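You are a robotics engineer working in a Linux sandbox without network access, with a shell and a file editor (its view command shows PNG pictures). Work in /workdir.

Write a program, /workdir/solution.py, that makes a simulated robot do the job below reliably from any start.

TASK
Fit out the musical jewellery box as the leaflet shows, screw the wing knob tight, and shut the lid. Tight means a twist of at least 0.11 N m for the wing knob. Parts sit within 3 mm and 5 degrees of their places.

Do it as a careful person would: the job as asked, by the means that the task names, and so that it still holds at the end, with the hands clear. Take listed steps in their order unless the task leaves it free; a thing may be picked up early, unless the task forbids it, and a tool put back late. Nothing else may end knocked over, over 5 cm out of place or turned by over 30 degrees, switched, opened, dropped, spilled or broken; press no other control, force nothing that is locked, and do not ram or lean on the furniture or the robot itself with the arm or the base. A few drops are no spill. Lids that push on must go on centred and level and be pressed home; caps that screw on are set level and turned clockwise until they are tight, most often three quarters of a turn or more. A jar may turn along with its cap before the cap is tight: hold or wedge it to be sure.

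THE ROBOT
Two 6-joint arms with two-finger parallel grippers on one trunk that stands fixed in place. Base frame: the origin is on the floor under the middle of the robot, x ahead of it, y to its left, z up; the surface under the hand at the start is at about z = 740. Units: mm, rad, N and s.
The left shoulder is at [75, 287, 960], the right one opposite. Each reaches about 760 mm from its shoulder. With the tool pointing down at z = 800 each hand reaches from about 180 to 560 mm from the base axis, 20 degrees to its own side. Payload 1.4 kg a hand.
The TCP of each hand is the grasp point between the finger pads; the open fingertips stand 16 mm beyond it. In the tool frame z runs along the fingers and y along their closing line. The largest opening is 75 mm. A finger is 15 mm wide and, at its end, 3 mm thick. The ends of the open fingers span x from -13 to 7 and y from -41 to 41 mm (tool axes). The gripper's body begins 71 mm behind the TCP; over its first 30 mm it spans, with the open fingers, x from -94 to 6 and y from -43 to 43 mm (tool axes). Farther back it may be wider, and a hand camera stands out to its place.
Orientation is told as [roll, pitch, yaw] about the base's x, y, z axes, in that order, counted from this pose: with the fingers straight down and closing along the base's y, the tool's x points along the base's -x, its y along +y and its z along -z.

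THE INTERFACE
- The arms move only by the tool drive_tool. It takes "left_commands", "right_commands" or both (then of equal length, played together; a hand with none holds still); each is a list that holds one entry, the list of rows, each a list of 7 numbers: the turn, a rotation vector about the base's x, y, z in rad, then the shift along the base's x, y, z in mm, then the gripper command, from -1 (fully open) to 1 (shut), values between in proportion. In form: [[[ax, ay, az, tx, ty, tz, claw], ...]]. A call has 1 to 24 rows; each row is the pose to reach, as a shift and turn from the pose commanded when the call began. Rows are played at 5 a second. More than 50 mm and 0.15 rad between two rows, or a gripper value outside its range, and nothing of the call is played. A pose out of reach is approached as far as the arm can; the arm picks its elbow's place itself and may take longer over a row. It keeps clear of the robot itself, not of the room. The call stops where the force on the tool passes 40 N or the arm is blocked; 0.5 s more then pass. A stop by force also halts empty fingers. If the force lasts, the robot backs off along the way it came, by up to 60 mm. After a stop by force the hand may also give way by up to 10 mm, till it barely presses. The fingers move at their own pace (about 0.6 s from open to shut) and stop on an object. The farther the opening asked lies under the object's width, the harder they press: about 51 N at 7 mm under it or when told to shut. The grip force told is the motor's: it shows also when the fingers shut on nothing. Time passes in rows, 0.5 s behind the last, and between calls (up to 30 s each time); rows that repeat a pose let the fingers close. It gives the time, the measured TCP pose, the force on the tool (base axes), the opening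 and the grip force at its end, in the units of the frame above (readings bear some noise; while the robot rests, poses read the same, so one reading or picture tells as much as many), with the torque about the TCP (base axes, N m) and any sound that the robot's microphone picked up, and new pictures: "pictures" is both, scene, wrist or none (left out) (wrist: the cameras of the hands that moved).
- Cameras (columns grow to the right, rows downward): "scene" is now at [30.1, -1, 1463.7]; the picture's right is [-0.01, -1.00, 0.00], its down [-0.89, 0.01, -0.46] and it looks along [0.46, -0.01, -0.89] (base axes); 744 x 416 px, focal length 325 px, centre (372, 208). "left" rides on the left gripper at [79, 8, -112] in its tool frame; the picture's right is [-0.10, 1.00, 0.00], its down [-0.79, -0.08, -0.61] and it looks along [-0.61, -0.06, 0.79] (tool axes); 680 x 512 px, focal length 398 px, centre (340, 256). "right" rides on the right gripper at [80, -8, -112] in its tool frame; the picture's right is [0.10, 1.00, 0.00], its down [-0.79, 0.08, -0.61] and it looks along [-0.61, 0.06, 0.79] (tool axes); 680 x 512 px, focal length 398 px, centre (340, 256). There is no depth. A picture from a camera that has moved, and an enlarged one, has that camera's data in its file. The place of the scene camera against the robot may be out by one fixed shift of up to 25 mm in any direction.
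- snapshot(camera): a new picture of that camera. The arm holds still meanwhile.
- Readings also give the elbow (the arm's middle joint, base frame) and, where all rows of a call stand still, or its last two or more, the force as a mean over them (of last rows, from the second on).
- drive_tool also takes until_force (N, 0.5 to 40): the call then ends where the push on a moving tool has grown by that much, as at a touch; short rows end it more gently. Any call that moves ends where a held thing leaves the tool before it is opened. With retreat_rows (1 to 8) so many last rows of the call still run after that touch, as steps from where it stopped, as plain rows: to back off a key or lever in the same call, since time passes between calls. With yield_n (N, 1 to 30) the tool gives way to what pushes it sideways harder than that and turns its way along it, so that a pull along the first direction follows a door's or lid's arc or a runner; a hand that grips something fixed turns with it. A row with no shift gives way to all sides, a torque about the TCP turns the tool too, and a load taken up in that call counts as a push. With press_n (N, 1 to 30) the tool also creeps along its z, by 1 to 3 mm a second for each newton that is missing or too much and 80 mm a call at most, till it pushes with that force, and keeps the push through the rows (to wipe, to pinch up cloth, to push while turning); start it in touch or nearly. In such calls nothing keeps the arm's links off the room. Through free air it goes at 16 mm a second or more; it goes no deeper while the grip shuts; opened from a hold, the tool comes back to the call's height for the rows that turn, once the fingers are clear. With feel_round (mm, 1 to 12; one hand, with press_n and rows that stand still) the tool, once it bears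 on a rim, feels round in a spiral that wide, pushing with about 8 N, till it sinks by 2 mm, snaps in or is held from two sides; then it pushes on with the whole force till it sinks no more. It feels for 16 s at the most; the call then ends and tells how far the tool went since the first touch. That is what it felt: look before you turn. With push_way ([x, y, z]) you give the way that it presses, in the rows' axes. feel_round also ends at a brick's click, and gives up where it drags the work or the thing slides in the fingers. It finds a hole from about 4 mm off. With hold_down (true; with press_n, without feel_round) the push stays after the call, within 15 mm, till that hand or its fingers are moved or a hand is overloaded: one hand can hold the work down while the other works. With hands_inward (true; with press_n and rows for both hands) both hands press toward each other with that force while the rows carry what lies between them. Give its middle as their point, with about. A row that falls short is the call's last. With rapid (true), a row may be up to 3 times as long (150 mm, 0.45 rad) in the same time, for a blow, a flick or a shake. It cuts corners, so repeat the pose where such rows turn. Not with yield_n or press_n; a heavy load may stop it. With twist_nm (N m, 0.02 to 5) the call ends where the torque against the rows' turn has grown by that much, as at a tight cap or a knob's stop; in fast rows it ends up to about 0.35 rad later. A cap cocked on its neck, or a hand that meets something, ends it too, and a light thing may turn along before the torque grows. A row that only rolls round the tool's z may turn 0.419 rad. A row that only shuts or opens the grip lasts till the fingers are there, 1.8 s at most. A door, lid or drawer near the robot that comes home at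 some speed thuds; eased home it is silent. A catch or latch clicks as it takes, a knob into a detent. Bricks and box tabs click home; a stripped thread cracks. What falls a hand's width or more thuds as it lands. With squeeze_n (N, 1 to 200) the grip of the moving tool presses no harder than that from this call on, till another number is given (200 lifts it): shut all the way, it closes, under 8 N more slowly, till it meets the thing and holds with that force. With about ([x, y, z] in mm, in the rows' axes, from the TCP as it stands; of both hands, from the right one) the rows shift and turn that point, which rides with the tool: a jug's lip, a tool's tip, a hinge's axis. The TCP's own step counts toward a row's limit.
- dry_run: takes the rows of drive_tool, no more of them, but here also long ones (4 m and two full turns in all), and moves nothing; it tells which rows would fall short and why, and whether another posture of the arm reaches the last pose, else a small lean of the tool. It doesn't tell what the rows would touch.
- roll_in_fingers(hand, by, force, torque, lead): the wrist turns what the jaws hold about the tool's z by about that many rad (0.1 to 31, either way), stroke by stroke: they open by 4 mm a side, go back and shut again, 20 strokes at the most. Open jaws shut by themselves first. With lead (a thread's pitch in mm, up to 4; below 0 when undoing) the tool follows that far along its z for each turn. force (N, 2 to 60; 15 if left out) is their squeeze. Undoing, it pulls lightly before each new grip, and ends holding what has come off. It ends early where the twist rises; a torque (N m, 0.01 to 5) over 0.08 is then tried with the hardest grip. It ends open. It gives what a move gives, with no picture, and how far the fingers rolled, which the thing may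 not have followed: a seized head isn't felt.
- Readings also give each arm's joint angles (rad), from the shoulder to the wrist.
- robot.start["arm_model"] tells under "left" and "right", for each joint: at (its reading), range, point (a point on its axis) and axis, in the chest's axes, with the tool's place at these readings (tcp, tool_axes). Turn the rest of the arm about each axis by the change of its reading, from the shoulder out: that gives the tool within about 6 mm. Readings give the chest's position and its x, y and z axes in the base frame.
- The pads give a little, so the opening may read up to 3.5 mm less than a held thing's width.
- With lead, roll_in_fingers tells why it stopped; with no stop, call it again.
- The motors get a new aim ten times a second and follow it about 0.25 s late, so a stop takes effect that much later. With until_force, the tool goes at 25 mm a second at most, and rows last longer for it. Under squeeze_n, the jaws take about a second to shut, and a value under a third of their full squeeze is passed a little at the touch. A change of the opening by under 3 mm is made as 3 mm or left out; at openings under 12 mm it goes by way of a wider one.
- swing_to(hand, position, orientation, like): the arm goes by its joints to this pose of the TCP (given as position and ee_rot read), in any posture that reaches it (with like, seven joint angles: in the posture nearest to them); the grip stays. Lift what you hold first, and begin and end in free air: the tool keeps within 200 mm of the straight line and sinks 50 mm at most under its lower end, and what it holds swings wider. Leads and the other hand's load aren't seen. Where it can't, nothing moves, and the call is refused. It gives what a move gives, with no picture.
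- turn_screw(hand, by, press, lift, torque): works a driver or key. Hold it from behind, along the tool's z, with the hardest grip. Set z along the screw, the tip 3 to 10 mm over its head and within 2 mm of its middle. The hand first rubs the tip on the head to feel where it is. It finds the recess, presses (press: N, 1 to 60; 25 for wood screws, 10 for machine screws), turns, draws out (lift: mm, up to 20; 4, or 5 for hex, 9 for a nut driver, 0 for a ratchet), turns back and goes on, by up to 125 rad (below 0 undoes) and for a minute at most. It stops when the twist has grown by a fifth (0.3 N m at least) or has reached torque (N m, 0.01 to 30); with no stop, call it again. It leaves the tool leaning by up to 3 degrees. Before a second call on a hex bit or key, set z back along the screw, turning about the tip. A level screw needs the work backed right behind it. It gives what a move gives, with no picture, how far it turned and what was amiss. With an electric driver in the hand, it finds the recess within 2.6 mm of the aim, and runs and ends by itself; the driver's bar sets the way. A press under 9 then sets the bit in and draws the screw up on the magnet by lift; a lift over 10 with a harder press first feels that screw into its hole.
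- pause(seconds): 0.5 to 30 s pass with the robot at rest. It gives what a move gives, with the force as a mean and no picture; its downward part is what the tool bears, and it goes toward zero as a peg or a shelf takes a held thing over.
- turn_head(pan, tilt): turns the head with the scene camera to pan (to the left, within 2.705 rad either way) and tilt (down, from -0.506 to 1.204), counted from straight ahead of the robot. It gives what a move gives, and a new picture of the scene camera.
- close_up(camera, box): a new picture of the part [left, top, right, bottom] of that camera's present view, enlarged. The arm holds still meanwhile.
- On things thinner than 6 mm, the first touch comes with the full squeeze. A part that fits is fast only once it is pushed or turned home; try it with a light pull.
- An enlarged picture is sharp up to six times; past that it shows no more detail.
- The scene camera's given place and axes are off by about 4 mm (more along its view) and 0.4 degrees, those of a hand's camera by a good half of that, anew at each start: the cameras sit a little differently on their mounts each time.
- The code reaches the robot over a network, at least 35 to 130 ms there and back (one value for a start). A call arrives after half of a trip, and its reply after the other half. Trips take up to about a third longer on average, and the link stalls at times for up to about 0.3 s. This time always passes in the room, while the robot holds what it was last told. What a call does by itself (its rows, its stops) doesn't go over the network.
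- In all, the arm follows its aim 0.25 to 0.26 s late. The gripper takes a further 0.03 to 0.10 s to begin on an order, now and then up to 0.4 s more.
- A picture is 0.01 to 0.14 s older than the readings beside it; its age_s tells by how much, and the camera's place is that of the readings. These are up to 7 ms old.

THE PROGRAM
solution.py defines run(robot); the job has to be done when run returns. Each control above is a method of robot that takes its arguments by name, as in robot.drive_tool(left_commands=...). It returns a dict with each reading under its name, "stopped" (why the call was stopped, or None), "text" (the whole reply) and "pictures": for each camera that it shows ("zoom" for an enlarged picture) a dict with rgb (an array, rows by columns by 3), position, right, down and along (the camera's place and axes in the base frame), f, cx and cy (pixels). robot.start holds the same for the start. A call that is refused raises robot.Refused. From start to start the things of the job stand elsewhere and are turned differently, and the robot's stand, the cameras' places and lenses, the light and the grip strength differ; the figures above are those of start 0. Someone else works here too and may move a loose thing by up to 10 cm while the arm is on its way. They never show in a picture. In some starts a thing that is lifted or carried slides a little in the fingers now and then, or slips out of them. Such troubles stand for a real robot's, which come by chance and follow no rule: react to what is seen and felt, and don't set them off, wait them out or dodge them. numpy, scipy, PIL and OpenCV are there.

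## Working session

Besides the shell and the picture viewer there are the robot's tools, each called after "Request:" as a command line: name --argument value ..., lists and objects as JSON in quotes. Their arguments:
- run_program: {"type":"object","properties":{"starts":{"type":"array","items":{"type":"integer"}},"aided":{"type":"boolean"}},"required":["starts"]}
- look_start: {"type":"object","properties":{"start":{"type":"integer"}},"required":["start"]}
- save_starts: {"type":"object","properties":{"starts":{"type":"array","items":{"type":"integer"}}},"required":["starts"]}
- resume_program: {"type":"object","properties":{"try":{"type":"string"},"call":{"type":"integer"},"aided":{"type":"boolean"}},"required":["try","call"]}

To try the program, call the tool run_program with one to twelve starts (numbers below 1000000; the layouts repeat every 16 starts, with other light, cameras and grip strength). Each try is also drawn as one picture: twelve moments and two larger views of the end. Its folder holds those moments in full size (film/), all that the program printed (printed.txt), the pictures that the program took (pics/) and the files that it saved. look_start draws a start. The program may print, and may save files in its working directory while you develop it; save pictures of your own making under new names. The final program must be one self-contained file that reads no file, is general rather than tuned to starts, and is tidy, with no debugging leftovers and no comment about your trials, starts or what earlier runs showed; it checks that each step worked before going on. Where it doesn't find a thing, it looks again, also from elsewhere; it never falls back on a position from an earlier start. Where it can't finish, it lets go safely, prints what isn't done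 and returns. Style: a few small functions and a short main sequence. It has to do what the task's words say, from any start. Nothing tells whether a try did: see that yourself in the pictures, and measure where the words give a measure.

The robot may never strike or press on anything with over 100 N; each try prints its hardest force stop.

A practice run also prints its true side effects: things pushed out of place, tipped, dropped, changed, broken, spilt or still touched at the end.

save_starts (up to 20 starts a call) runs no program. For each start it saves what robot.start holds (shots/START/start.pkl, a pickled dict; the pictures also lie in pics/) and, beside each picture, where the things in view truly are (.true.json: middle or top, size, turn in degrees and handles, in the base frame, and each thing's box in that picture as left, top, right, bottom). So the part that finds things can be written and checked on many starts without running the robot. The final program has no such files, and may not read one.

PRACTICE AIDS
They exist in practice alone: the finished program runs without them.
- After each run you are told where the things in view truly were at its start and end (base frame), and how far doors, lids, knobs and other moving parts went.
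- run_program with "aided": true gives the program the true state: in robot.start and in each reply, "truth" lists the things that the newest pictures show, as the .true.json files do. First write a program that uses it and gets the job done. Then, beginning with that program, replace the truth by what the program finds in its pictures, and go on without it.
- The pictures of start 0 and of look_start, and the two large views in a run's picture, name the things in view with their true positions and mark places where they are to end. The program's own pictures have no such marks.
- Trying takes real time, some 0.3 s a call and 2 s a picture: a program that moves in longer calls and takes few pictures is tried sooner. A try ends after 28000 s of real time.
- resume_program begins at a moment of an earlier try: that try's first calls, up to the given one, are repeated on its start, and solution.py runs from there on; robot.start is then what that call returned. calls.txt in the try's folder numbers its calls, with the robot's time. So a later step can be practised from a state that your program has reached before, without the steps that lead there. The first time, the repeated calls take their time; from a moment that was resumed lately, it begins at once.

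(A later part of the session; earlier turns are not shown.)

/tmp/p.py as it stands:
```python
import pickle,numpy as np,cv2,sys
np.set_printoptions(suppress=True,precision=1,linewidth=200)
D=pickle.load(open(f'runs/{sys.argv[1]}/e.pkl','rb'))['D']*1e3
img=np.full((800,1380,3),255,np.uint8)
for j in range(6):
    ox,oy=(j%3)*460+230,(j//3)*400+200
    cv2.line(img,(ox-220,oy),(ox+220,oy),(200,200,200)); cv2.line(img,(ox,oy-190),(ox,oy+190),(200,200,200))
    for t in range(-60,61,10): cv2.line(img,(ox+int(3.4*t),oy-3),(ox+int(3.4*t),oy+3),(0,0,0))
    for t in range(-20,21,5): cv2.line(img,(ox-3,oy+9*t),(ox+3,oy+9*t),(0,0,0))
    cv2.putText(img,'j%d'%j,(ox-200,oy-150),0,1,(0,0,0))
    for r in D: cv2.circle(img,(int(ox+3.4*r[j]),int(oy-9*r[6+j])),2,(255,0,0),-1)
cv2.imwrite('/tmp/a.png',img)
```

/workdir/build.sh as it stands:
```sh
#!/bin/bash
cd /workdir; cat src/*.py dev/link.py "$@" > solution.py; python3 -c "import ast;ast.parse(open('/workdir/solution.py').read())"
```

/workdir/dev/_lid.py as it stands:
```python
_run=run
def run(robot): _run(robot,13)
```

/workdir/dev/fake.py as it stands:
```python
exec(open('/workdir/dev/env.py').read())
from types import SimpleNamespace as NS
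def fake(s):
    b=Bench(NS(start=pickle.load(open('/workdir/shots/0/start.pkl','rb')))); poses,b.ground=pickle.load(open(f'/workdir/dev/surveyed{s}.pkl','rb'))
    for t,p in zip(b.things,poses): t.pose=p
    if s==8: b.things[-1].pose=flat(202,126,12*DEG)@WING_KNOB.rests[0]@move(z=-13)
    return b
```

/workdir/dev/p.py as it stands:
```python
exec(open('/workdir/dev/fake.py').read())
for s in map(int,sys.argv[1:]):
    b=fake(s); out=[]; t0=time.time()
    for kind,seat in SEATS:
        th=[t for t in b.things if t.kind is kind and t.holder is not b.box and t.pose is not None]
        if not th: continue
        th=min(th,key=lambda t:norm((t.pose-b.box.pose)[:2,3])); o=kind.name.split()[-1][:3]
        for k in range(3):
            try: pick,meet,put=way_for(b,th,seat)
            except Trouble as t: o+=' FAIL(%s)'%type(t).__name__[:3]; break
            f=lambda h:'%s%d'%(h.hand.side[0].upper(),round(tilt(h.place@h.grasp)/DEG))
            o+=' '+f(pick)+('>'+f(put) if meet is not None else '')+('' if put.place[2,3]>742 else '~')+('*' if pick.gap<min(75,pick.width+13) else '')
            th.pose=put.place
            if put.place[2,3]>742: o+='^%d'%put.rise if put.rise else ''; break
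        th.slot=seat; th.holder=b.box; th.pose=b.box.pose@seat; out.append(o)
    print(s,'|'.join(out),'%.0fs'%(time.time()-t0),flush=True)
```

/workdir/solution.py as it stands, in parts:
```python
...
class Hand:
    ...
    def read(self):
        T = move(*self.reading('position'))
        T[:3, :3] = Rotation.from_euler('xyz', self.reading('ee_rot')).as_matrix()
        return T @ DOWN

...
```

```bash
cd /workdir && cat src/h_plan.py src/i_bench.py src/k_knob.py src/m_main.py
```

```text
# ---------------------------------------------------------------- planning

LIFT = 70.0  # how high things are raised to be carried


def tilt(T):
    """The angle between the tool and straight down."""
    return np.arccos(np.clip(-T[2, 2], -1, 1))


def bearing(hand, T):
    """The direction in which T lies from the hand's shoulder."""
    return np.arctan2(T[1, 3] + 300 * SIDE[hand.side], T[0, 3] - 60)


def clearance(T, gap, obstacles):
    """About how near the gripper at T comes to the obstacles, up to 12 mm; none if it meets the table."""
    hand = gripper(round(gap))
    least = 12 if apply(T, hand.corners)[:, 2].min() > TABLE + 0.5 else 0
    for shape, pose in obstacles:
        M = inv(pose) @ T
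        if np.hypot(*apply(M, hand.corners)[:, :2].T).min() < shape.radius + 70:
            least = min(least, shape.distance(apply(M, hand.points)), hand.distance(apply(inv(M), shape.points)))
    return least


def effort(hand, T, heights=(0, LIFT)):
    """How awkward it is for the hand to work at these heights over T; infinite where it can't."""
    room = min(leeway(hand.solve(raised(T, height))) for height in heights)
    return (0.1 / room) ** 2 + (tilt(T) / 0.6) ** 2 if room > 0.05 else np.inf


def skeleton(hand, poses):
    """Balls along the arm, the camera and the fingers, as rows of place and radius, with the tool at these poses."""
    chains = np.array([np.c_[[*(frame[:3, 3] for frame in links(hand.side, hand.solve(T))[:3]),
                              *apply(T, [(80, 0, -115), (-44, 0, -100), (0, 0, 0)])], (55, 55, 55, 50, 50, 25)] for T in poses])
    return np.linspace(chains[:, :-1], chains[:, 1:], 5)[1:].reshape(-1, 4)


def route(hand, T, obstacles):
    """A path of joint angles to T that keeps up and, by bowing in, clear of the obstacles."""
    corners = gripper(round(hand.gap)).corners
    if hand.load:
        corners = np.vstack([corners, apply(hand.held, hand.load.kind.shape.corners)])
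    start, goal = hand.q, hand.solve(T)
    floor = min(TABLE + LIFT + 10, *(apply(M, corners)[:, 2].min() for M in (hand.pose, T)))
    n = int(max(np.abs(goal - start) / (0.075, 0.07, 0.07, 0.1, 0.1, 0.11))) + 3
    shares = [0.6 * t + 0.4 * t * t * (3 - 2 * t) for t in np.arange(1, n + 1) / n]
    for inward, upward in ((0, 0), (0, 40), (50, 0), (-50, 40), (110, 20), (-100, 90), (170, 60)):
        path = []
        for share in shares:
            q, bow = start + (goal - start) * share, np.sin(np.pi * share)
            M = hand.place(q)
            M = move(*apply(turn('z', SIDE[hand.side] * q[0]), (-inward * bow, 0, upward * bow))) @ M
            path.append(np.clip(hand.solve(raised(M, max(0, floor - apply(M, corners)[:, 2].min()))), LOW, HIGH))
        if all(clearance(hand.place(q), hand.gap, obstacles) > min(10, 40 * (1 - share), 40 * share) - 1
               for q, share in zip(path, shares)):
            return path
    raise Trouble(f'there is no free way for the {hand.side} hand')


class Bench:
    """The robot at the table, with what it knows of the things there."""

    def __init__(self, robot):
        self.link, self.things = Link(robot), kit()
        self.hands = [Hand(self.link, side) for side in SIDE]
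        self.box, self.ground = self.things[0], np.zeros((0, 2))
        self.rise = None  # how much higher the head is than it is told to be
        self.home = None  # where the box stood, once it has been drawn away from there

    def other(self, hand):
        return self.hands[hand is self.hands[0]]

    def holding(self, thing):
        return next((hand for hand in self.hands if hand.load is thing), None)

    def contents(self):
        return [thing for thing in self.things if thing.holder is self.box]

    def seated(self, kind, seat):
        return next((t for t in self.contents() if t.kind is kind and norm((t.slot - seat)[:2, 3]) < 5), None)

    def standing(self, *without):
        """The things that stand somewhere known, but for these."""
        return [thing for thing in self.things if thing.pose is not None and thing not in without and not self.holding(thing)]

    def obstacles(self, hand, *without):
        return [(STAND, move(*hand.shift))] + [(thing.kind.shape, thing.pose) for thing in self.standing(*without)]

    def spots(self, thing, count):
        """Some points of the table, well apart, where there is room for the thing."""
        others, chosen = self.standing(thing), []
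        taken = np.vstack([apply(t.pose, t.kind.shape.points[::3])[:, :2] for t in others])
        free = [p for p in self.ground if np.linalg.norm(taken - p, axis=1).min() > thing.kind.shape.radius + 14
                and not any((abs(apply(inv(self.box.pose), (*p, TABLE))[:2] - (0, y)) < (112, 67)).all() for y in (0, 135))]
        for p in sorted(free, key=lambda p: norm((p[0] - 340, (abs(p[1]) - 170) / 2))):
            if len(chosen) < count and all(norm(p - q) > 90 for q in chosen):
                chosen.append(p)
        return chosen

    def place(self, thing, pose):
        """Takes note of where a thing is, and with it what is in it."""
        thing.pose = pose
        for part in self.things:
            if part.holder is thing:
                part.pose = None if pose is None else pose @ part.slot

    def go(self, hand, T):
        other = self.other(hand)
        hand.resync()
        hand.follow(route(hand, T, self.obstacles(hand) + [(gripper(round(other.gap)), other.pose), (LENS, other.pose)]))

    def park(self, *hands):
        for hand in hands:
            s = SIDE[hand.side]
            T = flat(180, -520 * s, -0.9 * s, 980) @ turn('y', -0.45) @ DOWN
            if norm(between(hand.pose, T)[:3]) > 50:
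                self.go(hand, T)

    def reach(self, hand, T):
        """Brings the hand over T, with the other one out of its way."""
        self.park(self.other(hand))
        self.go(hand, raised(T, LIFT))
        hand.jolt = (hand.jolt + JOLT) / 2

    def survey(self):
        """Finds the things anew from the head, and then the hands' errors."""
        self.park(*self.hands)
        views = scene_views(self.link)
        if self.rise is None:
            plan = scene_plan(views, 0)
            boxes = sightings(plan, hues(plan)['walnut'], JEWEL_BOX, OPEN_BOX, JEWEL_BOX.rests, 20)
            if not boxes:
                raise Trouble('the box is not to be seen')
            self.rise = TABLE - boxes[0][1][2, 3]
        for thing in self.things:
            thing.pose = thing.pose if thing.kind is LEAFLET_KIND else None
        plan = scene_plan(views, self.rise)
        known = find(plan, [thing for thing in self.things if not self.holding(thing)])
        note('survey', [t.kind.name for t in self.things if t.pose is None])
        if self.box.pose is None:
            raise Trouble('the box is not to be seen')
        self.ground = known_ground(plan, known, self.standing())
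        for hand in self.hands:
            if not hand.load:
                self.learn(hand)

    def learn(self, hand):
        """Finds, over the box, how the camera sits and how far the hand lies off its readings."""
        box = self.box.pose
        self.park(self.other(hand))
        hand.grip(75)
        self.go(hand, flat(*box[:2, 3], bearing(hand, box), 900) @ move(-70) @ turn('y', -0.2) @ DOWN)
        if not hand.learnt:
            hand.calibrate([View(self.link.robot.start['pictures'][hand.side]), hand.look()])
        view = hand.look()
        view.pose = hand.pose @ hand.mount
        T, support = locate(view, laden(self.box, self.things), box, (20, 20, 20, 0.06, 0.06, 0.06), 40,
                            [(0, 0, z, 0, 0, yaw) for z in (-12, 12) for yaw in (-0.07, 0, 0.07)])
        note('learn', hand.side, support, between(box, T))
        if support < 0.5:
            self.place(self.box, None)
            raise Trouble('the box is not where it was')
        hand.correct(box @ inv(T) @ hand.pose)
        hand.learnt = True

    def search(self, kind):
        """Looks round the table with the hands' cameras till a thing of this kind is found."""
        for (x, yaw), hand in product(((250, 1), (250, -1), (430, 1), (430, -1), (450, 0)), self.hands):
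            s = SIDE[hand.side]
            if not hand.load and not self.loose(kind):
                self.reach(hand, flat(x, -(300 - 40 * yaw) * s, 1.3 * yaw * s, TABLE + 100) @ DOWN)
                view = hand.look()
                view.pose = hand.pose @ hand.mount
                find(plan_of([view]), [thing for thing in self.things if thing.pose is not None or thing.kind is kind])
                note('search', hand.side, [t.pose[:3, 3].round() for t in self.loose(kind)])

    def loose(self, kind):
        """The things of this kind that are known to stand or be held outside the box."""
        return [thing for thing in self.things
                if thing.kind is kind and thing.holder is not self.box and (thing.pose is not None or self.holding(thing))]

    def fetchable(self, kind):
        """The handiest loose thing of this kind; where none is known, looks for one."""
        if not self.loose(kind):
            self.survey()
            self.search(kind)
        if not self.loose(kind):
            raise Trouble(f'no {kind.name} is to be seen')
        return min(self.loose(kind), key=lambda thing: 0 if self.holding(thing) else norm((thing.pose - self.box.pose)[:2, 3]))

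    def sight(self, hand, thing, reach):
        """Looks at a thing that stands level; mends its place, the hand's height and tilt, and the pose of the load."""
        view = hand.look()
        near = [t for t in self.standing() if t.kind.colour and norm((t.pose - thing.pose)[:2, 3]) < 130]
        if hand.load:
            view.blockers = [(t.kind.shape, inv(hand.pose) @ t.pose, -1) for t in near]
            hand.check_load(view)
            view.blockers = [(hand.form, hand.pose @ hand.held, 2)]
        view.pose = hand.pose @ hand.mount
        view.blockers += [(t.kind.shape, t.pose, 1.5) for t in near
                          if t is not thing and not (t.holder is thing and t.kind in (LONG, SHORT))]
        T, support = thing.pose, 0
        for doubt in (reach, reach + 15):
            if support < 0.55:
                spread = np.array([0, 0, 0.5, 0.003, 0.003, 0]) + doubt * np.array([1, 1, 0.15, 0.0005, 0.0005, 0.005])
                T, support = max((T, support), locate(view, laden(thing, self.things), thing.pose, spread, doubt),
                                 key=lambda fit: fit[1])
        note('sight', thing.kind.name, support, between(thing.pose, T))
        if support < 0.35:
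            self.place(thing, None)
            raise Trouble(f'the {thing.kind.name} is not where it was')
        self.place(thing, nudge(thing.pose, between(thing.pose, T) * (1, 1, 0, 0, 0, 1)))
        hand.correct(thing.pose @ inv(T) @ hand.pose)
        return view

    def inspect(self, hand, part, reach=4):
        """The pose in which the hand's camera sees a part in the box, and how well that is borne out."""
        view = self.sight(hand, self.box, 6)
        view.pose = hand.pose @ hand.mount
        view.blockers = [(BOX, self.box.pose, -1)] + [(t.kind.shape, t.pose, 0.5) for t in self.standing(part)
                                                      if t.holder is self.box]
        variants = [(0, 0, 0, 0, 0, yaw) for yaw in (0, -0.25, 0.25, -0.5, 0.5)] if part.kind.twist else [
            (0, 0, z, 0, 0, 0) for z in (0, 8, 16)]
        T, support = locate(view, part.kind.shape, part.pose, (1.5, 1.5, 3, 0.03, 0.03, 0.05 + part.kind.twist / 5, 0.6), reach, variants)
        note('inspect', part.kind.name, support, between(part.pose, T))
        return T, support


# ---------------------------------------------------------------- the wing knob

TIGHT = 0.2  # N m of twist beyond that of the free-running knob
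PIECES = 8  # the twist is read so often in a half turn


def spanner(knob, hand, lean):
    """The pose of fingertips that stand over the knob, leaning outward, and the gap that its wings need."""
    gap = 14.5 + 8 * np.tan(lean)
    T = flat(*knob[:2, 3], bearing(hand, knob), knob[2, 3] + 18 + (gap / 2 + 3) * np.sin(lean))
    return T @ turn('y', -lean) @ DOWN @ move(z=3 - TIP), gap


def stroke_plan(bench, knob):
    """The hand, the lean and the first roll for the easiest half turns of the knob."""
    def cost(hand, lean, first):
        poses = [spanner(knob.pose, hand, lean)[0] @ turn('z', first + roll) for roll in np.linspace(0, np.pi, 7)]
        room = min(leeway(hand.solve(raised(T, height))) for T in poses for height in (-5, 30))
        free = room > 0.04 and all(clearance(T, 50, bench.obstacles(hand, knob)) > 2 for T in poses)
        return (0.1 / room) ** 2 + (lean / 0.25) ** 2 + (norm((hand.pose - knob.pose)[:3, 3]) > 150) if free else np.inf

    plan = min(product(bench.hands, np.radians(range(0, 31, 5)), np.radians((-110, -90, -70))), key=lambda plan: cost(*plan))
    if cost(*plan) == np.inf:
        raise Trouble('no hand can turn the wing knob')
    return plan


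def stroke(hand, T, start, usual):
    """Rolls the tool from start to half a turn past T; true if the twist rises by enough on the way."""
    for k, end in enumerate(np.linspace(0, np.pi, PIECES + 1)):
        if end > start:
            hand.follow([hand.solve(T @ turn('z', roll)) for roll in np.linspace(start, end, 4)[1:]])
            twist, start = abs(hand.reading('torque') @ hand.read[:3, 2]), end
            if twist > np.median(usual[k] or 0.12) + TIGHT:
                note('tight', k, twist, usual[k])
                return True
            usual[k].append(twist)
    note('stroke', [round(float(u[-1]), 2) for u in usual if u])
    return False


def tighten(bench, knob):
    """Screws the knob down by half turns, its wings loose between the fingers, till it is tight."""
    hand, lean, first = stroke_plan(bench, knob)
    note('strokes', hand.side, lean / DEG, first / DEG)

    def tool(roll):
        return spanner(knob.pose, hand, lean)[0] @ turn('z', first + roll)

    wings = inv(tool(0)) @ knob.pose
    roll, usual = np.arctan2(wings[1, 0], wings[0, 0]) % np.pi, [[] for _ in range(PIECES + 1)]
    hand.grip(50)
    bench.reach(hand, tool(roll))
    hand.glide(raised(tool(roll), 35))
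    bench.sight(hand, bench.box, 15)
    knob.lookout = hand, inv(bench.box.pose) @ raised(tool(np.pi / 2), 35)
    for _ in range(22):
        hand.glide(tool(roll), 4)
        hand.grip(spanner(knob.pose, hand, lean)[1])
        tight = stroke(hand, tool(0), roll, usual)
        hand.slacken()
        hand.grip(50)
        knob.slot = flat(*knob.slot[:2, 3], heading(inv(bench.box.pose) @ hand.pose) + 0.35, max(knob.slot[2, 3] - 0.4, 34))
        knob.pose, roll = bench.box.pose @ knob.slot, 0
        if tight:
            hand.glide(raised(hand.pose, 30))
            return
        hand.follow([hand.solve(tool(back)) for back in np.linspace(np.pi, 0, 23)[1:]])
        if bench.inspect(hand, knob)[1] < 0.1:
            raise Trouble('the wing knob is not on its stud')
    raise Trouble('the wing knob does not get tight')


def screw_on(bench, kind, seat):
    knob = fit(bench, kind, seat)
    tighten(bench, knob)
    if not secure(bench, knob):
        raise Trouble('the wing knob has come off')


# ---------------------------------------------------------------- recovering from trouble

TRIES = 6


def back_off(hand):
    """Draws the tool away from its work, stepping aside where the way is barred; empty fingers open a little first."""
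    if hand.pose[0, 3] < 200 and abs(hand.pose[1, 3]) > 480:
        return
    if not hand.load and hand.gap < 60:
        hand.grip(hand.gap + 12)
    for aside in (None, move(z=25), move(0, -25 * SIDE[hand.side], 8), move(-25, 0, 8), move(25, 0, 8)):
        try:
            if aside is not None:
                hand.glide(aside @ hand.pose, 6)
            T = hand.pose
            back = 45 * (not hand.load and (T[2, 3] > TABLE + LIFT or tilt(T) > 45 * DEG))
            hand.rise(np.clip(TABLE + 120 - (T @ move(z=-back))[2, 3], 0, LIFT), back)
            break
        except Trouble as trouble:
            print(trouble)
    hand.resync()


def put_aside(bench, hand):
    """Lays the load on the table, however it sits in the fingers."""
    thing, ways = hand.load, []
    for (x, y), yaw in product(bench.spots(thing, 8), np.radians(range(0, 360, 30))):
        T = flat(x, y, yaw) @ turn('y', -0.2) @ DOWN
        corners = np.vstack([apply(hand.held, thing.kind.shape.corners), gripper(round(hand.gap)).corners])
        T = move(*-(T[:3, :3] @ hand.held[:3, 3])[:2], TABLE + 3 - apply(T, corners)[:, 2].min()) @ T
        ways.append((effort(hand, T) + 100 * (clearance(T, 75, bench.obstacles(hand)) < 3), T))
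    if not ways:
        raise Trouble(f'there is no room for the {thing.kind.name}')
    T = min(ways, key=lambda way: way[0])[1]
    bench.reach(hand, T)
    hand.glide(T, 5)
    thing.pose, thing.fallen = None, True
    let_go(hand, min(hand.width + 20, 75))


def recover(bench, keep=True):
    """Frees the hands; a load stays in the fingers only if it is to be kept and is seen to sit well."""
    for hand in sorted(bench.hands, key=lambda hand: bool(hand.load)):
        if hand.load and hand.load.holder is bench.box:
            hand.load = None
            bench.place(bench.box, bench.box.pose)
        if hand.load and hand.gap < 0.5 * hand.width:
            hand.load.pose, hand.load.fallen, hand.load = None, True, None
        back_off(hand)
    if bench.box.pose is None:
        bench.survey()
    for hand in bench.hands:
        if hand.load:
            try:
                hand.check_load(hand.look())
            except Trouble:
                keep = False
            if not keep:
                put_aside(bench, hand)


def attempt(bench, step):
    """Carries out a step, and after trouble tries again; true once it is done."""
    trouble = None
    for count in range(TRIES):
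        try:
            if trouble:
                recover(bench, keep=count % 3 > 0)
            if bench.box.pose is None:
                bench.survey()
            step(bench)
            return True
        except Trouble as error:
            trouble = error
            print(trouble)
            note('TROUBLE', trouble)
            tell(bench, None)
    return False


def stand_clear(bench):
    recover(bench, keep=False)
    bench.park(*bench.hands)


# ---------------------------------------------------------------- the main sequence

def steps():
    for kind, seat in SEATS:
        verb, step = ('screw on', screw_on) if kind.twist else ('fit', fit)
        yield f'{verb} the {kind.name}', partial(step, kind=kind, seat=seat)
    yield 'shut the lid', shut
    yield 'put the box back', push_back


def run(robot):
    bench, todo = Bench(robot), list(steps())
    while todo and attempt(bench, todo[0][1]):
        todo.pop(0)
    attempt(bench, stand_clear)
    print('not done: ' + ', '.join(name for name, _ in todo) if todo else 'done')
```

```bash
cd /workdir && cat src/j_moves.py
```

```text
# ---------------------------------------------------------------- choosing how to move a thing

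@dataclass
class Hold:
    """A way for a hand to hold a thing at a place."""
    cost: float
    hand: Hand
    grasp: np.ndarray  # the tool's pose on the thing
    width: float
    place: np.ndarray = None
    gap: float = 0  # how far the fingers can open there
    rise: float = 0  # how far over the place the thing has to be let go
    askew: np.ndarray = None  # the tool's pose on the thing before that turns in between the closing fingers


def grasps(pinches, leans=range(-50, 51, 10), short=0):
    """The poses of the tool for these pinches, each with the width between the pads; a leaning tool may stop short."""
    return [(T @ move(-short * np.sin(lean), 0, -6 * abs(np.sin(lean))) @ turn('y', lean) @ turn('z', flip) @ move(z=-TIP), width)
            for (T, width), lean, flip in product(pinches, np.radians(leans), (0, np.pi))]


def holds(bench, thing, place, choice, spares, margin, drop=0, skew=(0, 0)):
    """The ways to hold the thing at a place, or up to drop over it, with the fingers opened by one of the spares.

    skew turns the tool about the vertical and raises one finger over the other, by these angles."""
    for hand, (grasp, width) in product(bench.hands, choice):
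        T = place @ grasp @ move(z=TIP)
        T = raised(nudge(T, np.r_[0, 0, 0, skew[1] * np.cross(T[:3, 1], (0, 0, 1)) + (0, 0, skew[0])]),
                   (width / 2 + 4) * abs(skew[1])) @ move(z=-TIP)
        cost = effort(hand, T) if tilt(T) < 75 * DEG else np.inf
        itself = [] if hand.load else [(thing.kind.shape, place)]
        if cost < np.inf and clearance(raised(place @ grasp, LIFT), width + 3, [(s, raised(M, LIFT)) for s, M in itself]) > 0.5:
            obstacles = bench.obstacles(hand, thing)
            for rise, spare in product(np.arange(drop + 1), spares):
                gap = min(width + spare, 75)
                if (clearance(raised(T, rise), gap, obstacles) > margin and clearance(T, gap, itself) > 1
                        and clearance(raised(T, LIFT), gap, obstacles[:2]) > 3):
                    yield Hold(cost + (rise / 10) ** 2 + 4 / spare + 4 * norm(skew), hand, grasp, width, place, gap, rise,
                               inv(place) @ T)
                    break


def meeting(giver, taker):
    """The cost and the pose of a thing in the air that passes from one hold to the other."""
    if clearance(raised(taker.grasp, 2 * TABLE), taker.width + 16,
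                 [(gripper(round(giver.width + 10)), raised(giver.grasp, 2 * TABLE))]) < 3.5:
        return np.inf, None
    left, right = (hold.grasp[:3, 2] for hold in sorted((giver, taker), key=lambda hold: hold.hand.side))
    level = np.eye(4)
    level[:3, :3] = Rotation.align_vectors([(0, 0, -1), (0, 1, 0)], [left + right, right - left])[0].as_matrix()
    poses = [flat(340, 0, yaw, TABLE + 160) @ turn('y', pitch) @ turn('x', lean) @ level
             for yaw, pitch, lean in product((0, -0.4, 0.4), (0, -0.4), (0, -0.3, 0.3))]
    costs = [sum(effort(hold.hand, T @ hold.grasp, (0,)) for hold in (giver, taker)) / 8 for T in poses]
    return min(costs), poses[np.argmin(costs)]


def cheapest(picks, puts):
    """The cost of the best way from one of the picks to one of the puts, and that way: pick, meeting and put."""
    best = np.inf, None
    for pick, put in sorted(product(picks, puts), key=lambda pair: pair[0].cost + pair[1].cost):
        cost = pick.cost + put.cost
        if pick.hand is put.hand and pick.grasp is put.grasp and cost < best[0]:
            best = cost, (pick, None, put)
        elif pick.hand is not put.hand and cost + 8 < best[0] and -0.85 < pick.grasp[:3, 2] @ put.grasp[:3, 2] < 0.3:
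            awkward, T = meeting(pick, put)
            best = min(best, (cost + 8 + awkward, (pick, T, put)), key=lambda item: item[0])
    return best


def seatings(bench, thing, seat, choice):
    """The ways to hold a thing at its seat, from which it can be given its twist."""
    kind, puts = thing.kind, []
    for yaw in np.linspace(0, 2 * np.pi, 12 if kind.twist else 1 + kind.twofold, endpoint=False):
        for put in holds(bench, thing, bench.box.pose @ seat @ turn('z', yaw), choice, (16, 7), 0.5, kind.drop):
            twisted = [put.hand.solve(put.place @ turn('z', -kind.twist * share) @ put.grasp) for share in (0.5, 1)]
            sight = apply(put.place @ put.grasp, put.hand.mount[:3, 3]) - put.place[:3, 3]
            if min(map(leeway, twisted)) > 0.04:
                puts.append(replace(put, cost=3 * put.cost + bool(kind.twist) * (norm(sight[:2]) / sight[2]) ** 2))
    return sorted(puts, key=lambda put: put.cost)


def stopovers(bench, thing, choice, puts, limit):
    """The ways to set a thing down on the table, from where it gets to one of the puts at a cost under limit."""
    easy = [put for hand in bench.hands for put in islice((put for put in puts if put.hand is hand), 4)]
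    for (x, y), yaw in product(bench.spots(thing, 5), np.radians(range(0, 360, 30))):
        onward = cheapest(holds(bench, thing, flat(x, y, yaw), [(put.grasp, put.width) for put in easy], (20,), 3), easy)[0]
        for stop in holds(bench, thing, flat(x, y, yaw), choice if onward < limit else [], (16,), 2):
            yield replace(stop, cost=stop.cost / 2 + onward + 2)


def way_for(bench, thing, seat):
    """The next move that brings the thing to its seat: straight there, or to a handier spot on the table first."""
    kind, hand = thing.kind, bench.holding(thing)
    choice = grasps(kind.pinches)
    if hand:
        picks = [Hold(0, hand, inv(hand.held), hand.width)]
        choice.append((picks[0].grasp, hand.width))
    else:
        picks = list(holds(bench, thing, thing.pose, choice, (20, 13, 8), 3))
    if not picks:
        choice = grasps(kind.pinches, range(-70, 71, 5), 24 * (kind in (CUSHION, EARRING_PAD)))
        picks = [pick for skew in product((0, -0.25, 0.25, -0.5, 0.5), (0, -0.25, 0.25))
                 for pick in holds(bench, thing, thing.pose, choice, (24, 14), 2, skew=skew)]
    puts = seatings(bench, thing, seat, choice)
    if not puts:
        raise Trouble(f'no hand reaches the seat of the {kind.name}')
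    best = cheapest(picks, puts)
    if picks and kind.stands and best[0] > puts[0].cost + 5 + 2 * bool(hand):
        first = choice if kind.twist or thing.fallen else list({id(p.grasp): (p.grasp, p.width) for p in picks}.values())
        best = min(best, cheapest(picks, list(stopovers(bench, thing, first, puts, best[0] - 3))), key=lambda item: item[0])
    note('way', kind.name, best[0], best[1] and [(h.hand.side, h.place is not None and round(tilt(h.place @ h.grasp) / DEG), h.width, h.gap, int(h.rise)) for h in best[1][::2]])
    if best[1] is None:
        raise Trouble(f'no hand can move the {kind.name}')
    return best[1]


# ---------------------------------------------------------------- moving things

ROUNDS = [[(0, 0), (a, b), (-a, -b), (-b, a), (b, -a)] for a, b in ((1.1, 0), (1.1, 1.1), (2.3, 0), (2, 2))]  # mm aside


def take(bench, thing, hold):
    """Picks a thing up."""
    hand = hold.hand
    hand.grip(hold.gap)
    bench.reach(hand, thing.pose @ hold.askew)
    for height, seen, reach in ((50, thing.holder or thing, 25), (10, thing, 5)):
        hand.glide(raised(thing.pose @ hold.askew, height))
        bench.sight(hand, seen, reach)
    T = thing.pose @ hold.askew
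    hand.glide(T, 5)
    hand.settle(T, 1.2)
    hand.seize(thing, hold)
    thing.holder = None
    hand.glide(raised(hand.pose, 12), 4)
    hand.glide(raised(T, LIFT))
    hand.check_load(hand.look())


def pass_over(bench, pick, meet, put):
    """Passes the load from one hand to the other."""
    giver, taker, thing = pick.hand, put.hand, pick.hand.load
    bench.park(taker)
    bench.go(giver, meet @ inv(giver.held))
    giver.check_load(giver.look())
    pose = giver.pose @ giver.held
    shape = joined((giver.form, move()), (Shape(fingers(giver.gap + 1, FINGER[:3]), 50), inv(giver.held)), step=1.5)
    taker.grip(min(put.width + 16, 75))
    bench.go(taker, pose @ put.grasp @ move(z=-70))
    for back, reach in ((45, 15), (18, 4)):
        taker.glide(pose @ put.grasp @ move(z=-back), 6)
        view = taker.look()
        view.pose = taker.pose @ taker.mount
        T, support = locate(view, shape, pose, reach * np.array([0.6, 0.6, 0.6, 0.002, 0.002, 0.002]), reach)
        note('pass', support, between(pose, T))
        pose = T
        if support < 0.3:
            raise Trouble(f'the {thing.kind.name} is not to be seen in the {giver.side} hand')
    taker.glide(pose @ put.grasp, 3)
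    taker.settle(pose @ put.grasp, 1)
    taker.seize(thing, replace(put, askew=put.grasp))
    giver.load = None
    giver.grip(min(pick.width + 12, 75))
    giver.glide(giver.pose @ move(z=-50), 6)
    bench.park(giver)
    taker.check_load(taker.look())


def let_go(hand, gap):
    """Opens the fingers and draws them up."""
    hand.slacken()
    hand.load = None
    hand.grip(gap)
    hand.glide(raised(hand.pose, 10), 4)
    hand.rise(40)


def set_down(bench, hold):
    """Sets the load down on the table."""
    hand, thing = hold.hand, hold.hand.load
    bench.reach(hand, hold.place @ inv(hand.held))
    hand.check_load(hand.look())
    T = hold.place @ inv(hand.held)
    hand.glide(raised(T, 10))
    hand.glide(raised(T, -3), 3)
    thing.pose = hold.place
    let_go(hand, hold.gap)


def beside(hand, place, x, y):
    """The place, shifted along and across the view of the hand's camera."""
    across = hand.pose[:2, 1] / norm(hand.pose[:2, 1])
    return move(x * across[1] + y * across[0], y * across[1] - x * across[0]) @ place


def enter(bench, hand, seat, asides):
    """Pecks with the load at its opening, each time a little aside; true once it has gone in."""
    rim = raised(bench.box.pose @ seat, hand.load.kind.entry)
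    return any(hand.peck(beside(hand, rim, *aside), 7) < -3.5 for aside in asides)


def thread_on(bench, hand, seat, asides):
    """Finds the stud with the knob and turns that as far as the arm allows; true if it has stayed on."""
    rim = raised(bench.box.pose @ seat, WING_KNOB.entry)
    error, ray = hand.peck(beside(hand, rim, 0, 4), 7), hand.held[:3, 3] - hand.mount[:3, 3]
    if abs(error) > 5.5:
        return False
    hand.held = hand.grasped = move(*ray * error / -(hand.pose[2, :3] @ ray)) @ hand.held
    if not any(hand.peck(beside(hand, rim, *aside)) < -1.1 for aside in asides):
        return False
    spy(bench, hand, 'in')
    axis = flat(*(hand.pose @ hand.held)[:2, 3], heading(rim), rim[2, 3] - 2.5)
    path = list(takewhile(lambda q: leeway(q) > 0.04, (hand.solve(axis @ turn('z', -angle) @ inv(hand.held))
                                                       for angle in np.radians(range(0, 181, 5)))))
    hand.follow(path, 2.5)
    bench.sight(hand, bench.box, 6)
    off = between(bench.box.pose @ seat, hand.pose @ hand.held)
    note('thread', 5 * len(path) - 5, off, hand.reading('contact_force'))
    spy(bench, hand, 'turned')
    if norm(off[:2]) < 3 and off[2] < 2:
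        return True
    hand.follow(path[::-1])
    return False


def push_down(bench, hand, seat, rise):
    """Takes the load, which is in its opening, down to that height over its seat, and pushes lightly if it sticks."""
    for press in (0, 3):
        hand.glide(raised(bench.box.pose @ seat @ inv(hand.held), rise - 1), 3, press)
        note('down', press, between(bench.box.pose @ seat, hand.pose @ hand.held))
        if (hand.pose @ hand.held - bench.box.pose @ seat)[2, 3] < rise + 2.5:
            break
    hand.slacken()
    bench.sight(hand, bench.box, 4)
    off = between(bench.box.pose @ seat, hand.pose @ hand.held)
    note('release', off)
    if hand.load.kind.stands and (off[2] > rise + 7 or norm(off[3:]) > 8 * DEG):
        raise Trouble(f'the {hand.load.kind.name} has caught on its way in')
    if rise and norm(off[:2]) > 0.8:
        hand.settle(raised(bench.box.pose @ seat @ inv(hand.held), off[2]), 0.8, hand.held)


def bring_in(bench, hold):
    """Lowers the load into the box and lets it go there."""
    hand, thing, kind = hold.hand, hold.hand.load, hold.hand.load.kind
    seat, high = inv(bench.box.pose) @ hold.place, max(kind.entry + 24, 46)

    def tool(height):
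        return raised(bench.box.pose @ seat @ inv(hand.held), height)

    bench.reach(hand, tool(0))
    hand.glide(tool(high))
    bench.sight(hand, bench.box, 15)
    hand.glide(tool(high - 8), 5)
    for asides in ROUNDS:
        hand.glide(tool(kind.entry + 11), 5)
        bench.sight(hand, bench.box, 4)
        if (thread_on if kind.twist else enter)(bench, hand, seat, asides):
            break
    else:
        raise Trouble(f'the {kind.name} does not go in')
    if kind.twist:
        seat = flat(*seat[:2, 3], heading(inv(bench.box.pose) @ hand.pose @ hand.held), seat[2, 3])
    thing.slot, thing.lookout = seat, (hand, raised(seat @ inv(hand.held), 50))
    thing.holder = None if kind.stands else bench.box
    if not kind.twist:
        push_down(bench, hand, seat, hold.rise)
    thing.holder, thing.pose = bench.box, bench.box.pose @ seat
    let_go(hand, hold.gap)


def press_home(bench, thing, found):
    """Presses a part that sits askew down at its highest spot, and strokes it toward its seat."""
    hand, lookout = thing.lookout
    corners = thing.kind.shape.corners
    spots = [(*corners[:, :2].max(0) * 0.6 * signs, corners[:, 2].max()) for signs in product(BOTH, BOTH)]
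    spot = max(spots, key=lambda spot: apply(found, spot)[2])
    top, home = apply(found, spot), apply(thing.pose, spot)
    T = bench.box.pose @ lookout
    T = move(*top - apply(T, (0, 0, TIP))) @ raised(T, 6 * np.sin(tilt(T)))
    stroke = np.r_[(thing.pose - found)[:2, 3] * 1.5, home[2] - top[2]]
    hand.grip(0, SOFT)
    hand.glide(raised(T, 12))
    hand.glide(raised(T, -3), 3)
    hand.glide(raised(hand.pose, -1), 3, 4)
    hand.glide(move(*stroke) @ T, 1.5, 4)
    note('pressed', top - home, apply(hand.pose, (0, 0, TIP)) - home)
    hand.slacken()
    hand.glide(raised(hand.pose, 15), 4)
    hand.rise(25)
    hand.grip(60)


def secure(bench, thing):
    """Sees whether a part sits well in the box and presses it home if not; false if it has to be fetched anew."""
    (hand, lookout), corners = thing.lookout, thing.kind.shape.corners
    for count in range(4):
        if norm(between(hand.pose, bench.box.pose @ lookout)[:3]) > 25:
            bench.park(bench.other(hand))
            bench.go(hand, bench.box.pose @ lookout)
        found, support = bench.inspect(hand, thing)
        proud = (apply(found, corners) - apply(thing.pose, corners))[:, 2].max()
        note('proud', proud)
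        tell(bench, thing)
        if support > 0.35 and proud < thing.kind.proud * (1 + 0.25 * count):
            return True
        if support < 0.35 or count == 3 or thing.kind is WORKS:
            break
        press_home(bench, thing, found)
    thing.holder, thing.pose, thing.fallen = None, found if support > 0.35 else None, True
    return False


def fit(bench, kind, seat):
    """Brings a thing of this kind to its seat in the box."""
    for _ in range(14):
        thing = bench.seated(kind, seat) or bench.fetchable(kind)
        if thing.holder is bench.box:
            if secure(bench, thing):
                return thing
            continue
        pick, meet, put = way_for(bench, thing, seat)
        if not pick.hand.load:
            take(bench, thing, pick)
        elif meet is not None:
            pass_over(bench, pick, meet, put)
        elif put.place[2, 3] < TABLE + 2:
            set_down(bench, put)
        else:
            bring_in(bench, put)
    raise Trouble(f'the {kind.name} does not get to its seat')
```

```bash
cd /workdir && cat src/l_lid.py
```

```text
# ---------------------------------------------------------------- the lid

BALANCE = 73 * DEG  # the lid falls shut from below this angle and open from above it
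OVERLAP = 24  # how far the fingers that carry the lid reach past its edge
BACK = 55  # how far a hand draws back to be clear of the lid


def lifting(spot, lean, flip):
    """The pose and the gap, for each angle of the lid, of fingers that hold it by a wall."""
    way = turn('x', lean) @ turn('z', np.pi / 2) if abs(spot[0]) > 100 else turn('y', lean)
    return lambda angle: (lid_at(angle) @ move(*spot, 9) @ way @ turn('z', flip) @ move(z=8 - TIP), 22)


def carrying(top, spot, swings, leans, flip):
    """The same for open fingers that carry an edge of the lid between them and at last slide out from under it."""
    def at(angle):
        swing, lean = (np.interp(angle, (0.2, top), ends[::-1]) for ends in (swings, leans))
        tipped = np.clip((BALANCE - angle) / (12 * DEG), 0, 1)
        gap = min(75, 33 * np.cos(lean) + (OVERLAP + 33 * abs(np.sin(lean))) * abs(np.tan(lean)) + 12)
        inset = 1 / max(np.sin(swing) / (112 - abs(spot[0])), np.cos(swing) / (134.45 + spot[1]))
        edge = (move(*spot, 33 * (1 - tipped)) @ turn('z', np.sign(spot[0]) * swing)
                @ move(y=-inset) @ turn('x', -np.pi / 2 - lean))
        across = np.interp(tipped, (0, 1), (gap / 2 - 4 - OVERLAP * max(0, np.tan(lean)), -gap / 2))
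        overlap = min(OVERLAP, (16 - spot[1]) * angle - 3)
        return lid_at(angle) @ edge @ move(0, across, overlap - TIP) @ turn('z', flip), gap
    return at


def lift_tracks():
    spots = [*product((-108.5, 108.5), (-55, -75, -100, -115)), *product((-92, -45, 0, 45, 92), [-131])]
    return [(40 / -spot[1], lifting(spot, lean, flip))
            for spot, lean, flip in product(spots, np.radians(range(-60, 61, 6)), (0, np.pi))]


def fork_tracks(top):
    choices = {(96, 118.5): (0, 20, 40, 55, 70, 85, 100), (96, 85): (45, 57, 70, 85, 100), (96, 60): (68, 90, 110),
               (45, 118.5): (0, 22, 45)}
    edges = [((x * s, -y), swings) for s in BOTH for (x, y), choice in choices.items()
             for swings in product(np.radians(choice), repeat=2) if abs(swings[0] - swings[1]) < 50 * DEG]
    return [(100 / -spot[1] + abs(swings[0] - swings[1]) + abs(leans[0]) + leans[1] + 0.7 * (np.cos(flip) * spot[0] < 0),
             carrying(top, spot, swings, leans, flip))
            for (spot, swings), leans, flip in product(edges, np.radians([*product((-38, -24, -5, 18), (28, 42))]), (0, np.pi))]


def workable(bench, box, tracks, top, end):
    """The handiest tracks, each with its cost and hand, that keep clear of everything from the angle top to end."""
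    def stances(track, count):
        T, gap = track(top)
        return [(T @ move(z=-BACK), gap, top)] + [(*track(angle), angle) for angle in np.linspace(top, end, count)]

    def cost(hand, poses):
        return (0.2 / max(min(leeway(hand.solve(box @ T)) for T, _, _ in poses), 0.01)) ** 2

    def clear(hand, poses):
        things = bench.obstacles(hand, bench.box, *bench.contents()) + [(BOX, box), (CONTENTS, box)]
        return cost(hand, poses) < 12 and all(
            clearance(box @ T, gap, things[:2]) > 6 and clearance(box @ T, gap, things[2:]) > 0.5
            and clearance(box @ T, gap + 8, [(LID, box @ lid_at(angle))]) > 2 for T, gap, angle in poses)

    rated = sorted(((extra + cost(hand, poses), hand, track) for extra, track in tracks for poses in [stances(track, 4)]
                    for hand in bench.hands), key=lambda way: way[0])
    return [way for hand in bench.hands for way in islice(
        (way for way in rated if way[1] is hand and way[0] < 12 and clear(hand, stances(way[2], 2 + int(5 * abs(top - end))))), 100)]


def lid_plan(bench, box):
    """How one hand raises the lid and the other takes it over: the cost, the angle for that, and each hand with its track."""
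    best = [np.inf]
    for top in np.radians((98, 112, 126, 140, 152, 162)):
        lifts = workable(bench, box, lift_tracks(), top, np.pi)
        forks = workable(bench, box, fork_tracks(top), top, 0.04) if lifts else []
        arms = [[(*way, skeleton(way[1], [box @ way[2](top)[0] @ move(z=-back) for back in (0, BACK)])) for way in ways]
                for ways in (lifts, forks)]
        for (a, lifter, lift, one), (b, carrier, fork, other) in product(*arms):
            room = (cdist(one[:, :3], other[:, :3]) - one[:, 3:] - other[:, 3]).min() if lifter is not carrier else 0
            if room > 22 and (cost := a + b + 2 * top + (35 / room) ** 2) < best[0]:
                best = cost, top, lifter, lift, carrier, fork
    note('lid plan', box[:2, 3].round(), best[0], best[1:] and (round(best[1] / DEG), best[2].side))
    return best


def fit_lid(bench, view, angles, spread, reach, variants=((0,) * 6,)):
    """The pose of the box, the support and the angle of the lid that fit a view best, from these first guesses."""
    view.blockers += [(CONTENTS, bench.box.pose, 0)]
    fits = [(*locate(view, with_lid(angle), bench.box.pose, spread, reach, variants), angle) for angle in angles]
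    for step in np.radians((4, 2, 1)):
        T, _, angle = max(fits, key=lambda fit: fit[1])
        fits += [(*refine([view], with_lid(near), T, spread, (6, 4, 3, 2, 2), bench.box.pose)[:2], near)
                 for near in np.clip((angle - step, angle + step), 0, np.pi)]
    return max(fits, key=lambda fit: fit[1])


def watch_lid(bench, *angles):
    """Sees from the head where the box stands; gives the angle of its lid, which is near one of these."""
    view = head_view(bench.link, apply(bench.box.pose, np.vstack([with_lid(angle).corners for angle in angles])))
    view.pose = raised(view.pose, bench.rise)
    view.blockers = [(gripper(round(hand.gap)), hand.pose, 8) for hand in bench.hands]
    T, support, angle = fit_lid(bench, view, angles, (20, 20, 1, 0.003, 0.003, 0.1), 35,
                                [(0, 0, 0, 0, 0, yaw) for yaw in (-0.1, 0, 0.1)])
    note('head lid', support, angle / DEG, between(bench.box.pose, T))
    if support < 0.35:
        raise Trouble('the lid is not to be seen')
    bench.place(bench.box, flat(*T[:2, 3], heading(T)))
    bench.box.kind = replace(JEWEL_BOX, shape=with_lid(angle))
    return angle


def sight_lid(bench, hand, angle, reach):
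    """Mends the hand's pose by a look at the box with its lid near that angle; false if the box isn't seen."""
    view, other = hand.look(), bench.other(hand)
    view.pose = hand.pose @ hand.mount
    view.blockers = [(gripper(round(other.gap)), other.pose, 0)]
    T, support, angle = fit_lid(bench, view, [angle], reach * np.array([0.8, 0.8, 0.8, 0.002, 0.002, 0.002]), reach)
    note('lid', support, angle / DEG, between(bench.box.pose, T))
    if support > 0.45:
        hand.correct(bench.box.pose @ inv(T) @ hand.pose)
    return support > 0.45


def swing_lid(bench, hand, track, start, end, step, lift):
    """Takes the hand along its track, bearing so many N of the lid's weight."""
    angles = np.linspace(start, end, int(abs(end - start) / step) + 2)[1:]
    hand.follow([hand.solve(bench.box.pose @ track(angle)[0]) for angle in angles], -lift)


def pinch_lid(bench, hand, track):
    """Takes the open lid by a wall."""
    T, gap = track(np.pi)
    hand.grip(gap)
    bench.reach(hand, bench.box.pose @ T)
    for height, reach in ((55, 25), (28, 5)):
        hand.glide(raised(bench.box.pose @ T, height))
        bench.sight(hand, bench.box, reach)
    hand.glide(bench.box.pose @ T, 5)
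    hand.settle(bench.box.pose @ T, 1.5)
    hand.slacken()
    hand.grip(0, 30)
    note('lid grip', hand.gap, hand.reading('finger_force'))
    if not 4.5 < hand.gap < 10:
        raise Trouble('the fingers missed the lid')


def fork_lid(bench, hand, track, angle):
    """Puts open fingers round the edge of the lid that the other hand holds up."""
    T, gap = track(angle)
    T = bench.box.pose @ T
    hand.grip(75)
    bench.go(hand, T @ move(z=-BACK))
    hand.glide(T @ move(z=10 - BACK), 6)
    if not sight_lid(bench, hand, angle, 20):
        raise Trouble('the raised lid is not to be seen')
    hand.glide(T @ move(z=20 - BACK), 5)
    hand.glide(T, 5)
    hand.grip(gap)


def lower_lid(bench, hand, track, top):
    stops = [top, *(angle for angle in np.radians((135, 118, 100, 85, 70, 58, 42, 32, 22, 12)) if angle < top - 4 * DEG)]
    for start, end in pairwise(stops):
        hand.grip(track(start)[1])
        swing_lid(bench, hand, track, start, end, 2.5 * DEG, 1.0 * (end < BALANCE))
        if 35 * DEG < end < 45 * DEG:
            sight_lid(bench, hand, end, 8)
            tell(bench, None)
    hand.settle(bench.box.pose @ track(stops[-1])[0], 1.5)
    tell(bench, None)
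    for start, end in pairwise(np.radians((12, 8, 4, 0))):
        swing_lid(bench, hand, track, start, end, 0.6 * DEG, 1)
        tell(bench, None)
    hand.glide(hand.pose @ move(z=-30), 6)


def pass_lid_down(bench, top, lifter, lift, carrier, fork):
    """One hand raises the lid, and the other takes it over and lets it down."""
    pinch_lid(bench, lifter, lift)
    try:
        swing_lid(bench, lifter, lift, np.pi, top, 3 * DEG, 2.5)
        tell(bench, None)
        angle = watch_lid(bench, *top + np.radians((-8, 0, 8, 16)))
        if lifter.gap < 4.5 or abs(angle - top) > 20 * DEG:
            raise Trouble('the lid has slipped')
        fork_lid(bench, carrier, fork, angle)
    except Trouble:
        back_off(carrier)
        bench.park(carrier)
        if lifter.gap > 4.5:
            swing_lid(bench, lifter, lift, top, np.pi, 3 * DEG, 2.5)
        raise
    tell(bench, None)
    lifter.slacken()
    lifter.grip(24)
    lifter.glide(lifter.pose @ move(z=-BACK), 6)
    bench.park(lifter)
    lower_lid(bench, carrier, fork, angle)
    bench.box.kind = replace(JEWEL_BOX, shape=with_lid(0))


def lid_angle(bench):
    bench.park(*bench.hands)
    return watch_lid(bench, 0, 10 * DEG, np.pi)


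def nearer_places(bench):
    """Poses to which the open box can be drawn toward the robot, along one of its sides."""
    box = bench.box.pose
    way = min((s * box[:3, k] for k in (0, 1) for s in BOTH), key=lambda axis: axis[0])
    others = np.vstack([apply(t.pose, t.kind.shape.points) for t in bench.standing(bench.box, *bench.contents())])
    return list(takewhile(lambda T: T[0, 3] > 360 and OPEN_BOX.distance(apply(inv(T), others[others[:, 0] < box[0, 3] + 100])) > 5,
                          (move(*way * distance) @ box for distance in (28, 60, 90, 120, 150))))


def draw_box(bench, goal):
    """Slides the box to the goal by its lid."""
    ways = [(cost + effort(hand, goal @ track(np.pi)[0]), hand, track)
            for cost, hand, track in workable(bench, bench.box.pose, lift_tracks(), 170 * DEG, np.pi)]
    cost, hand, track = min(ways, key=lambda way: way[0], default=(np.inf, None, None))
    if cost == np.inf:
        raise Trouble('the box cannot be drawn nearer')
    pinch_lid(bench, hand, track)
    bench.home = bench.box.pose if bench.home is None else bench.home
    hand.glide(raised(goal @ track(np.pi)[0], 2), 4)
    bench.place(bench.box, goal)
    let_go(hand, 24)


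def shut(bench):
    """Shuts the lid; a box that stands too far off for that is first drawn nearer."""
    while lid_angle(bench) > np.pi / 2:
        plan, goal = lid_plan(bench, bench.box.pose), None
        bound = plan[0] - 2.5
        for T in nearer_places(bench):
            if bound > 8 and (cost := lid_plan(bench, T)[0]) < bound:
                bound, goal = cost - 1.5, T
        if goal is not None:
            draw_box(bench, goal)
        elif plan[0] < np.inf:
            pass_lid_down(bench, *plan[1:])
            break
        else:
            raise Trouble('no hands can shut the lid')
    if lid_angle(bench) > 2.5 * DEG:
        raise Trouble('the lid is not shut')


def push_back(bench):
    """Pushes the shut box back to where it stood, if it was drawn nearer."""
    for _ in range(4):
        away = np.zeros(2) if bench.home is None else apply(inv(bench.box.pose), bench.home[:3, 3])[:2]
        if norm(away) < 35:
            return
        quarter = round(np.arctan2(away[1], away[0]) * 2 / np.pi)
        face = bench.box.pose @ turn('z', quarter * np.pi / 2) @ move((-120, -75)[quarter % 2], 0, 22)
        ways = [(hand, [face @ move(along) @ turn('y', -lean) @ turn('z', roll) @ DOWN @ move(z=-TIP)
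                        for along in (-20, abs(away).max() - 12)])
                for hand, lean, roll in product(bench.hands, np.radians((20, 30)), np.radians((-90, 90)))]
        hand, (start, end) = min(ways, key=lambda way: sum(
            effort(way[0], T) + 100 * (clearance(T, 12, bench.obstacles(way[0])[:2]) < 8) for T in way[1]))
        hand.grip(12)
        bench.reach(hand, start)
        hand.glide(start)
        hand.glide(end, 5)
        bench.place(bench.box, move(*between(start, end)[:3] - 20 * face[:3, 0]) @ bench.box.pose)
        hand.glide(move(*-20 * face[:3, 0]) @ end)
        hand.glide(raised(hand.pose, LIFT))
        lid_angle(bench)
    raise Trouble('the box does not go back')
```

```bash
cd /workdir && sed -i 's/_run(robot,13)/_run(robot,12)/' dev/_lid.py && ./build.sh && cat > dev/undef.py <<'E'
import ast,builtins,sys
src=open('/workdir/solution.py').read(); t=ast.parse(src)
import symtable
g=symtable.symtable(src,'s','exec'); top={s.get_name() for s in g.get_symbols() if s.is_assigned() or s.is_imported() or s.is_namespace()}
used=set()
def walk(tb):
    for s in tb.get_symbols():
        if s.is_referenced() and (s.is_global() or tb is g):
            used.add(s.get_name())
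            if s.get_name() not in top and not hasattr(builtins,s.get_name()): print('undefined',s.get_name(),'in',tb.get_name())
    for c in tb.get_children(): walk(c)
walk(g); print('unused',sorted(top-used))
E
python3 dev/undef.py; time python3 dev/p.py 4 | tail -15
```

```text
undefined BLOB in run
undefined FIRST in run
unused ['TAG', 'TRUTH', 'run', 'sys', 'time']
4 div L20|div L20|div L10|mov R40|cov L30^3|kno L10>R0~ L30|rol L0^10|rol R10~ L10|rol R0~ L0^10|pad R55~ R20^10|pil R20~ L20^10|pil R20~ R30^10 68s
real	1m8.687s
user	1m7.929s
sys	0m0.070s
```

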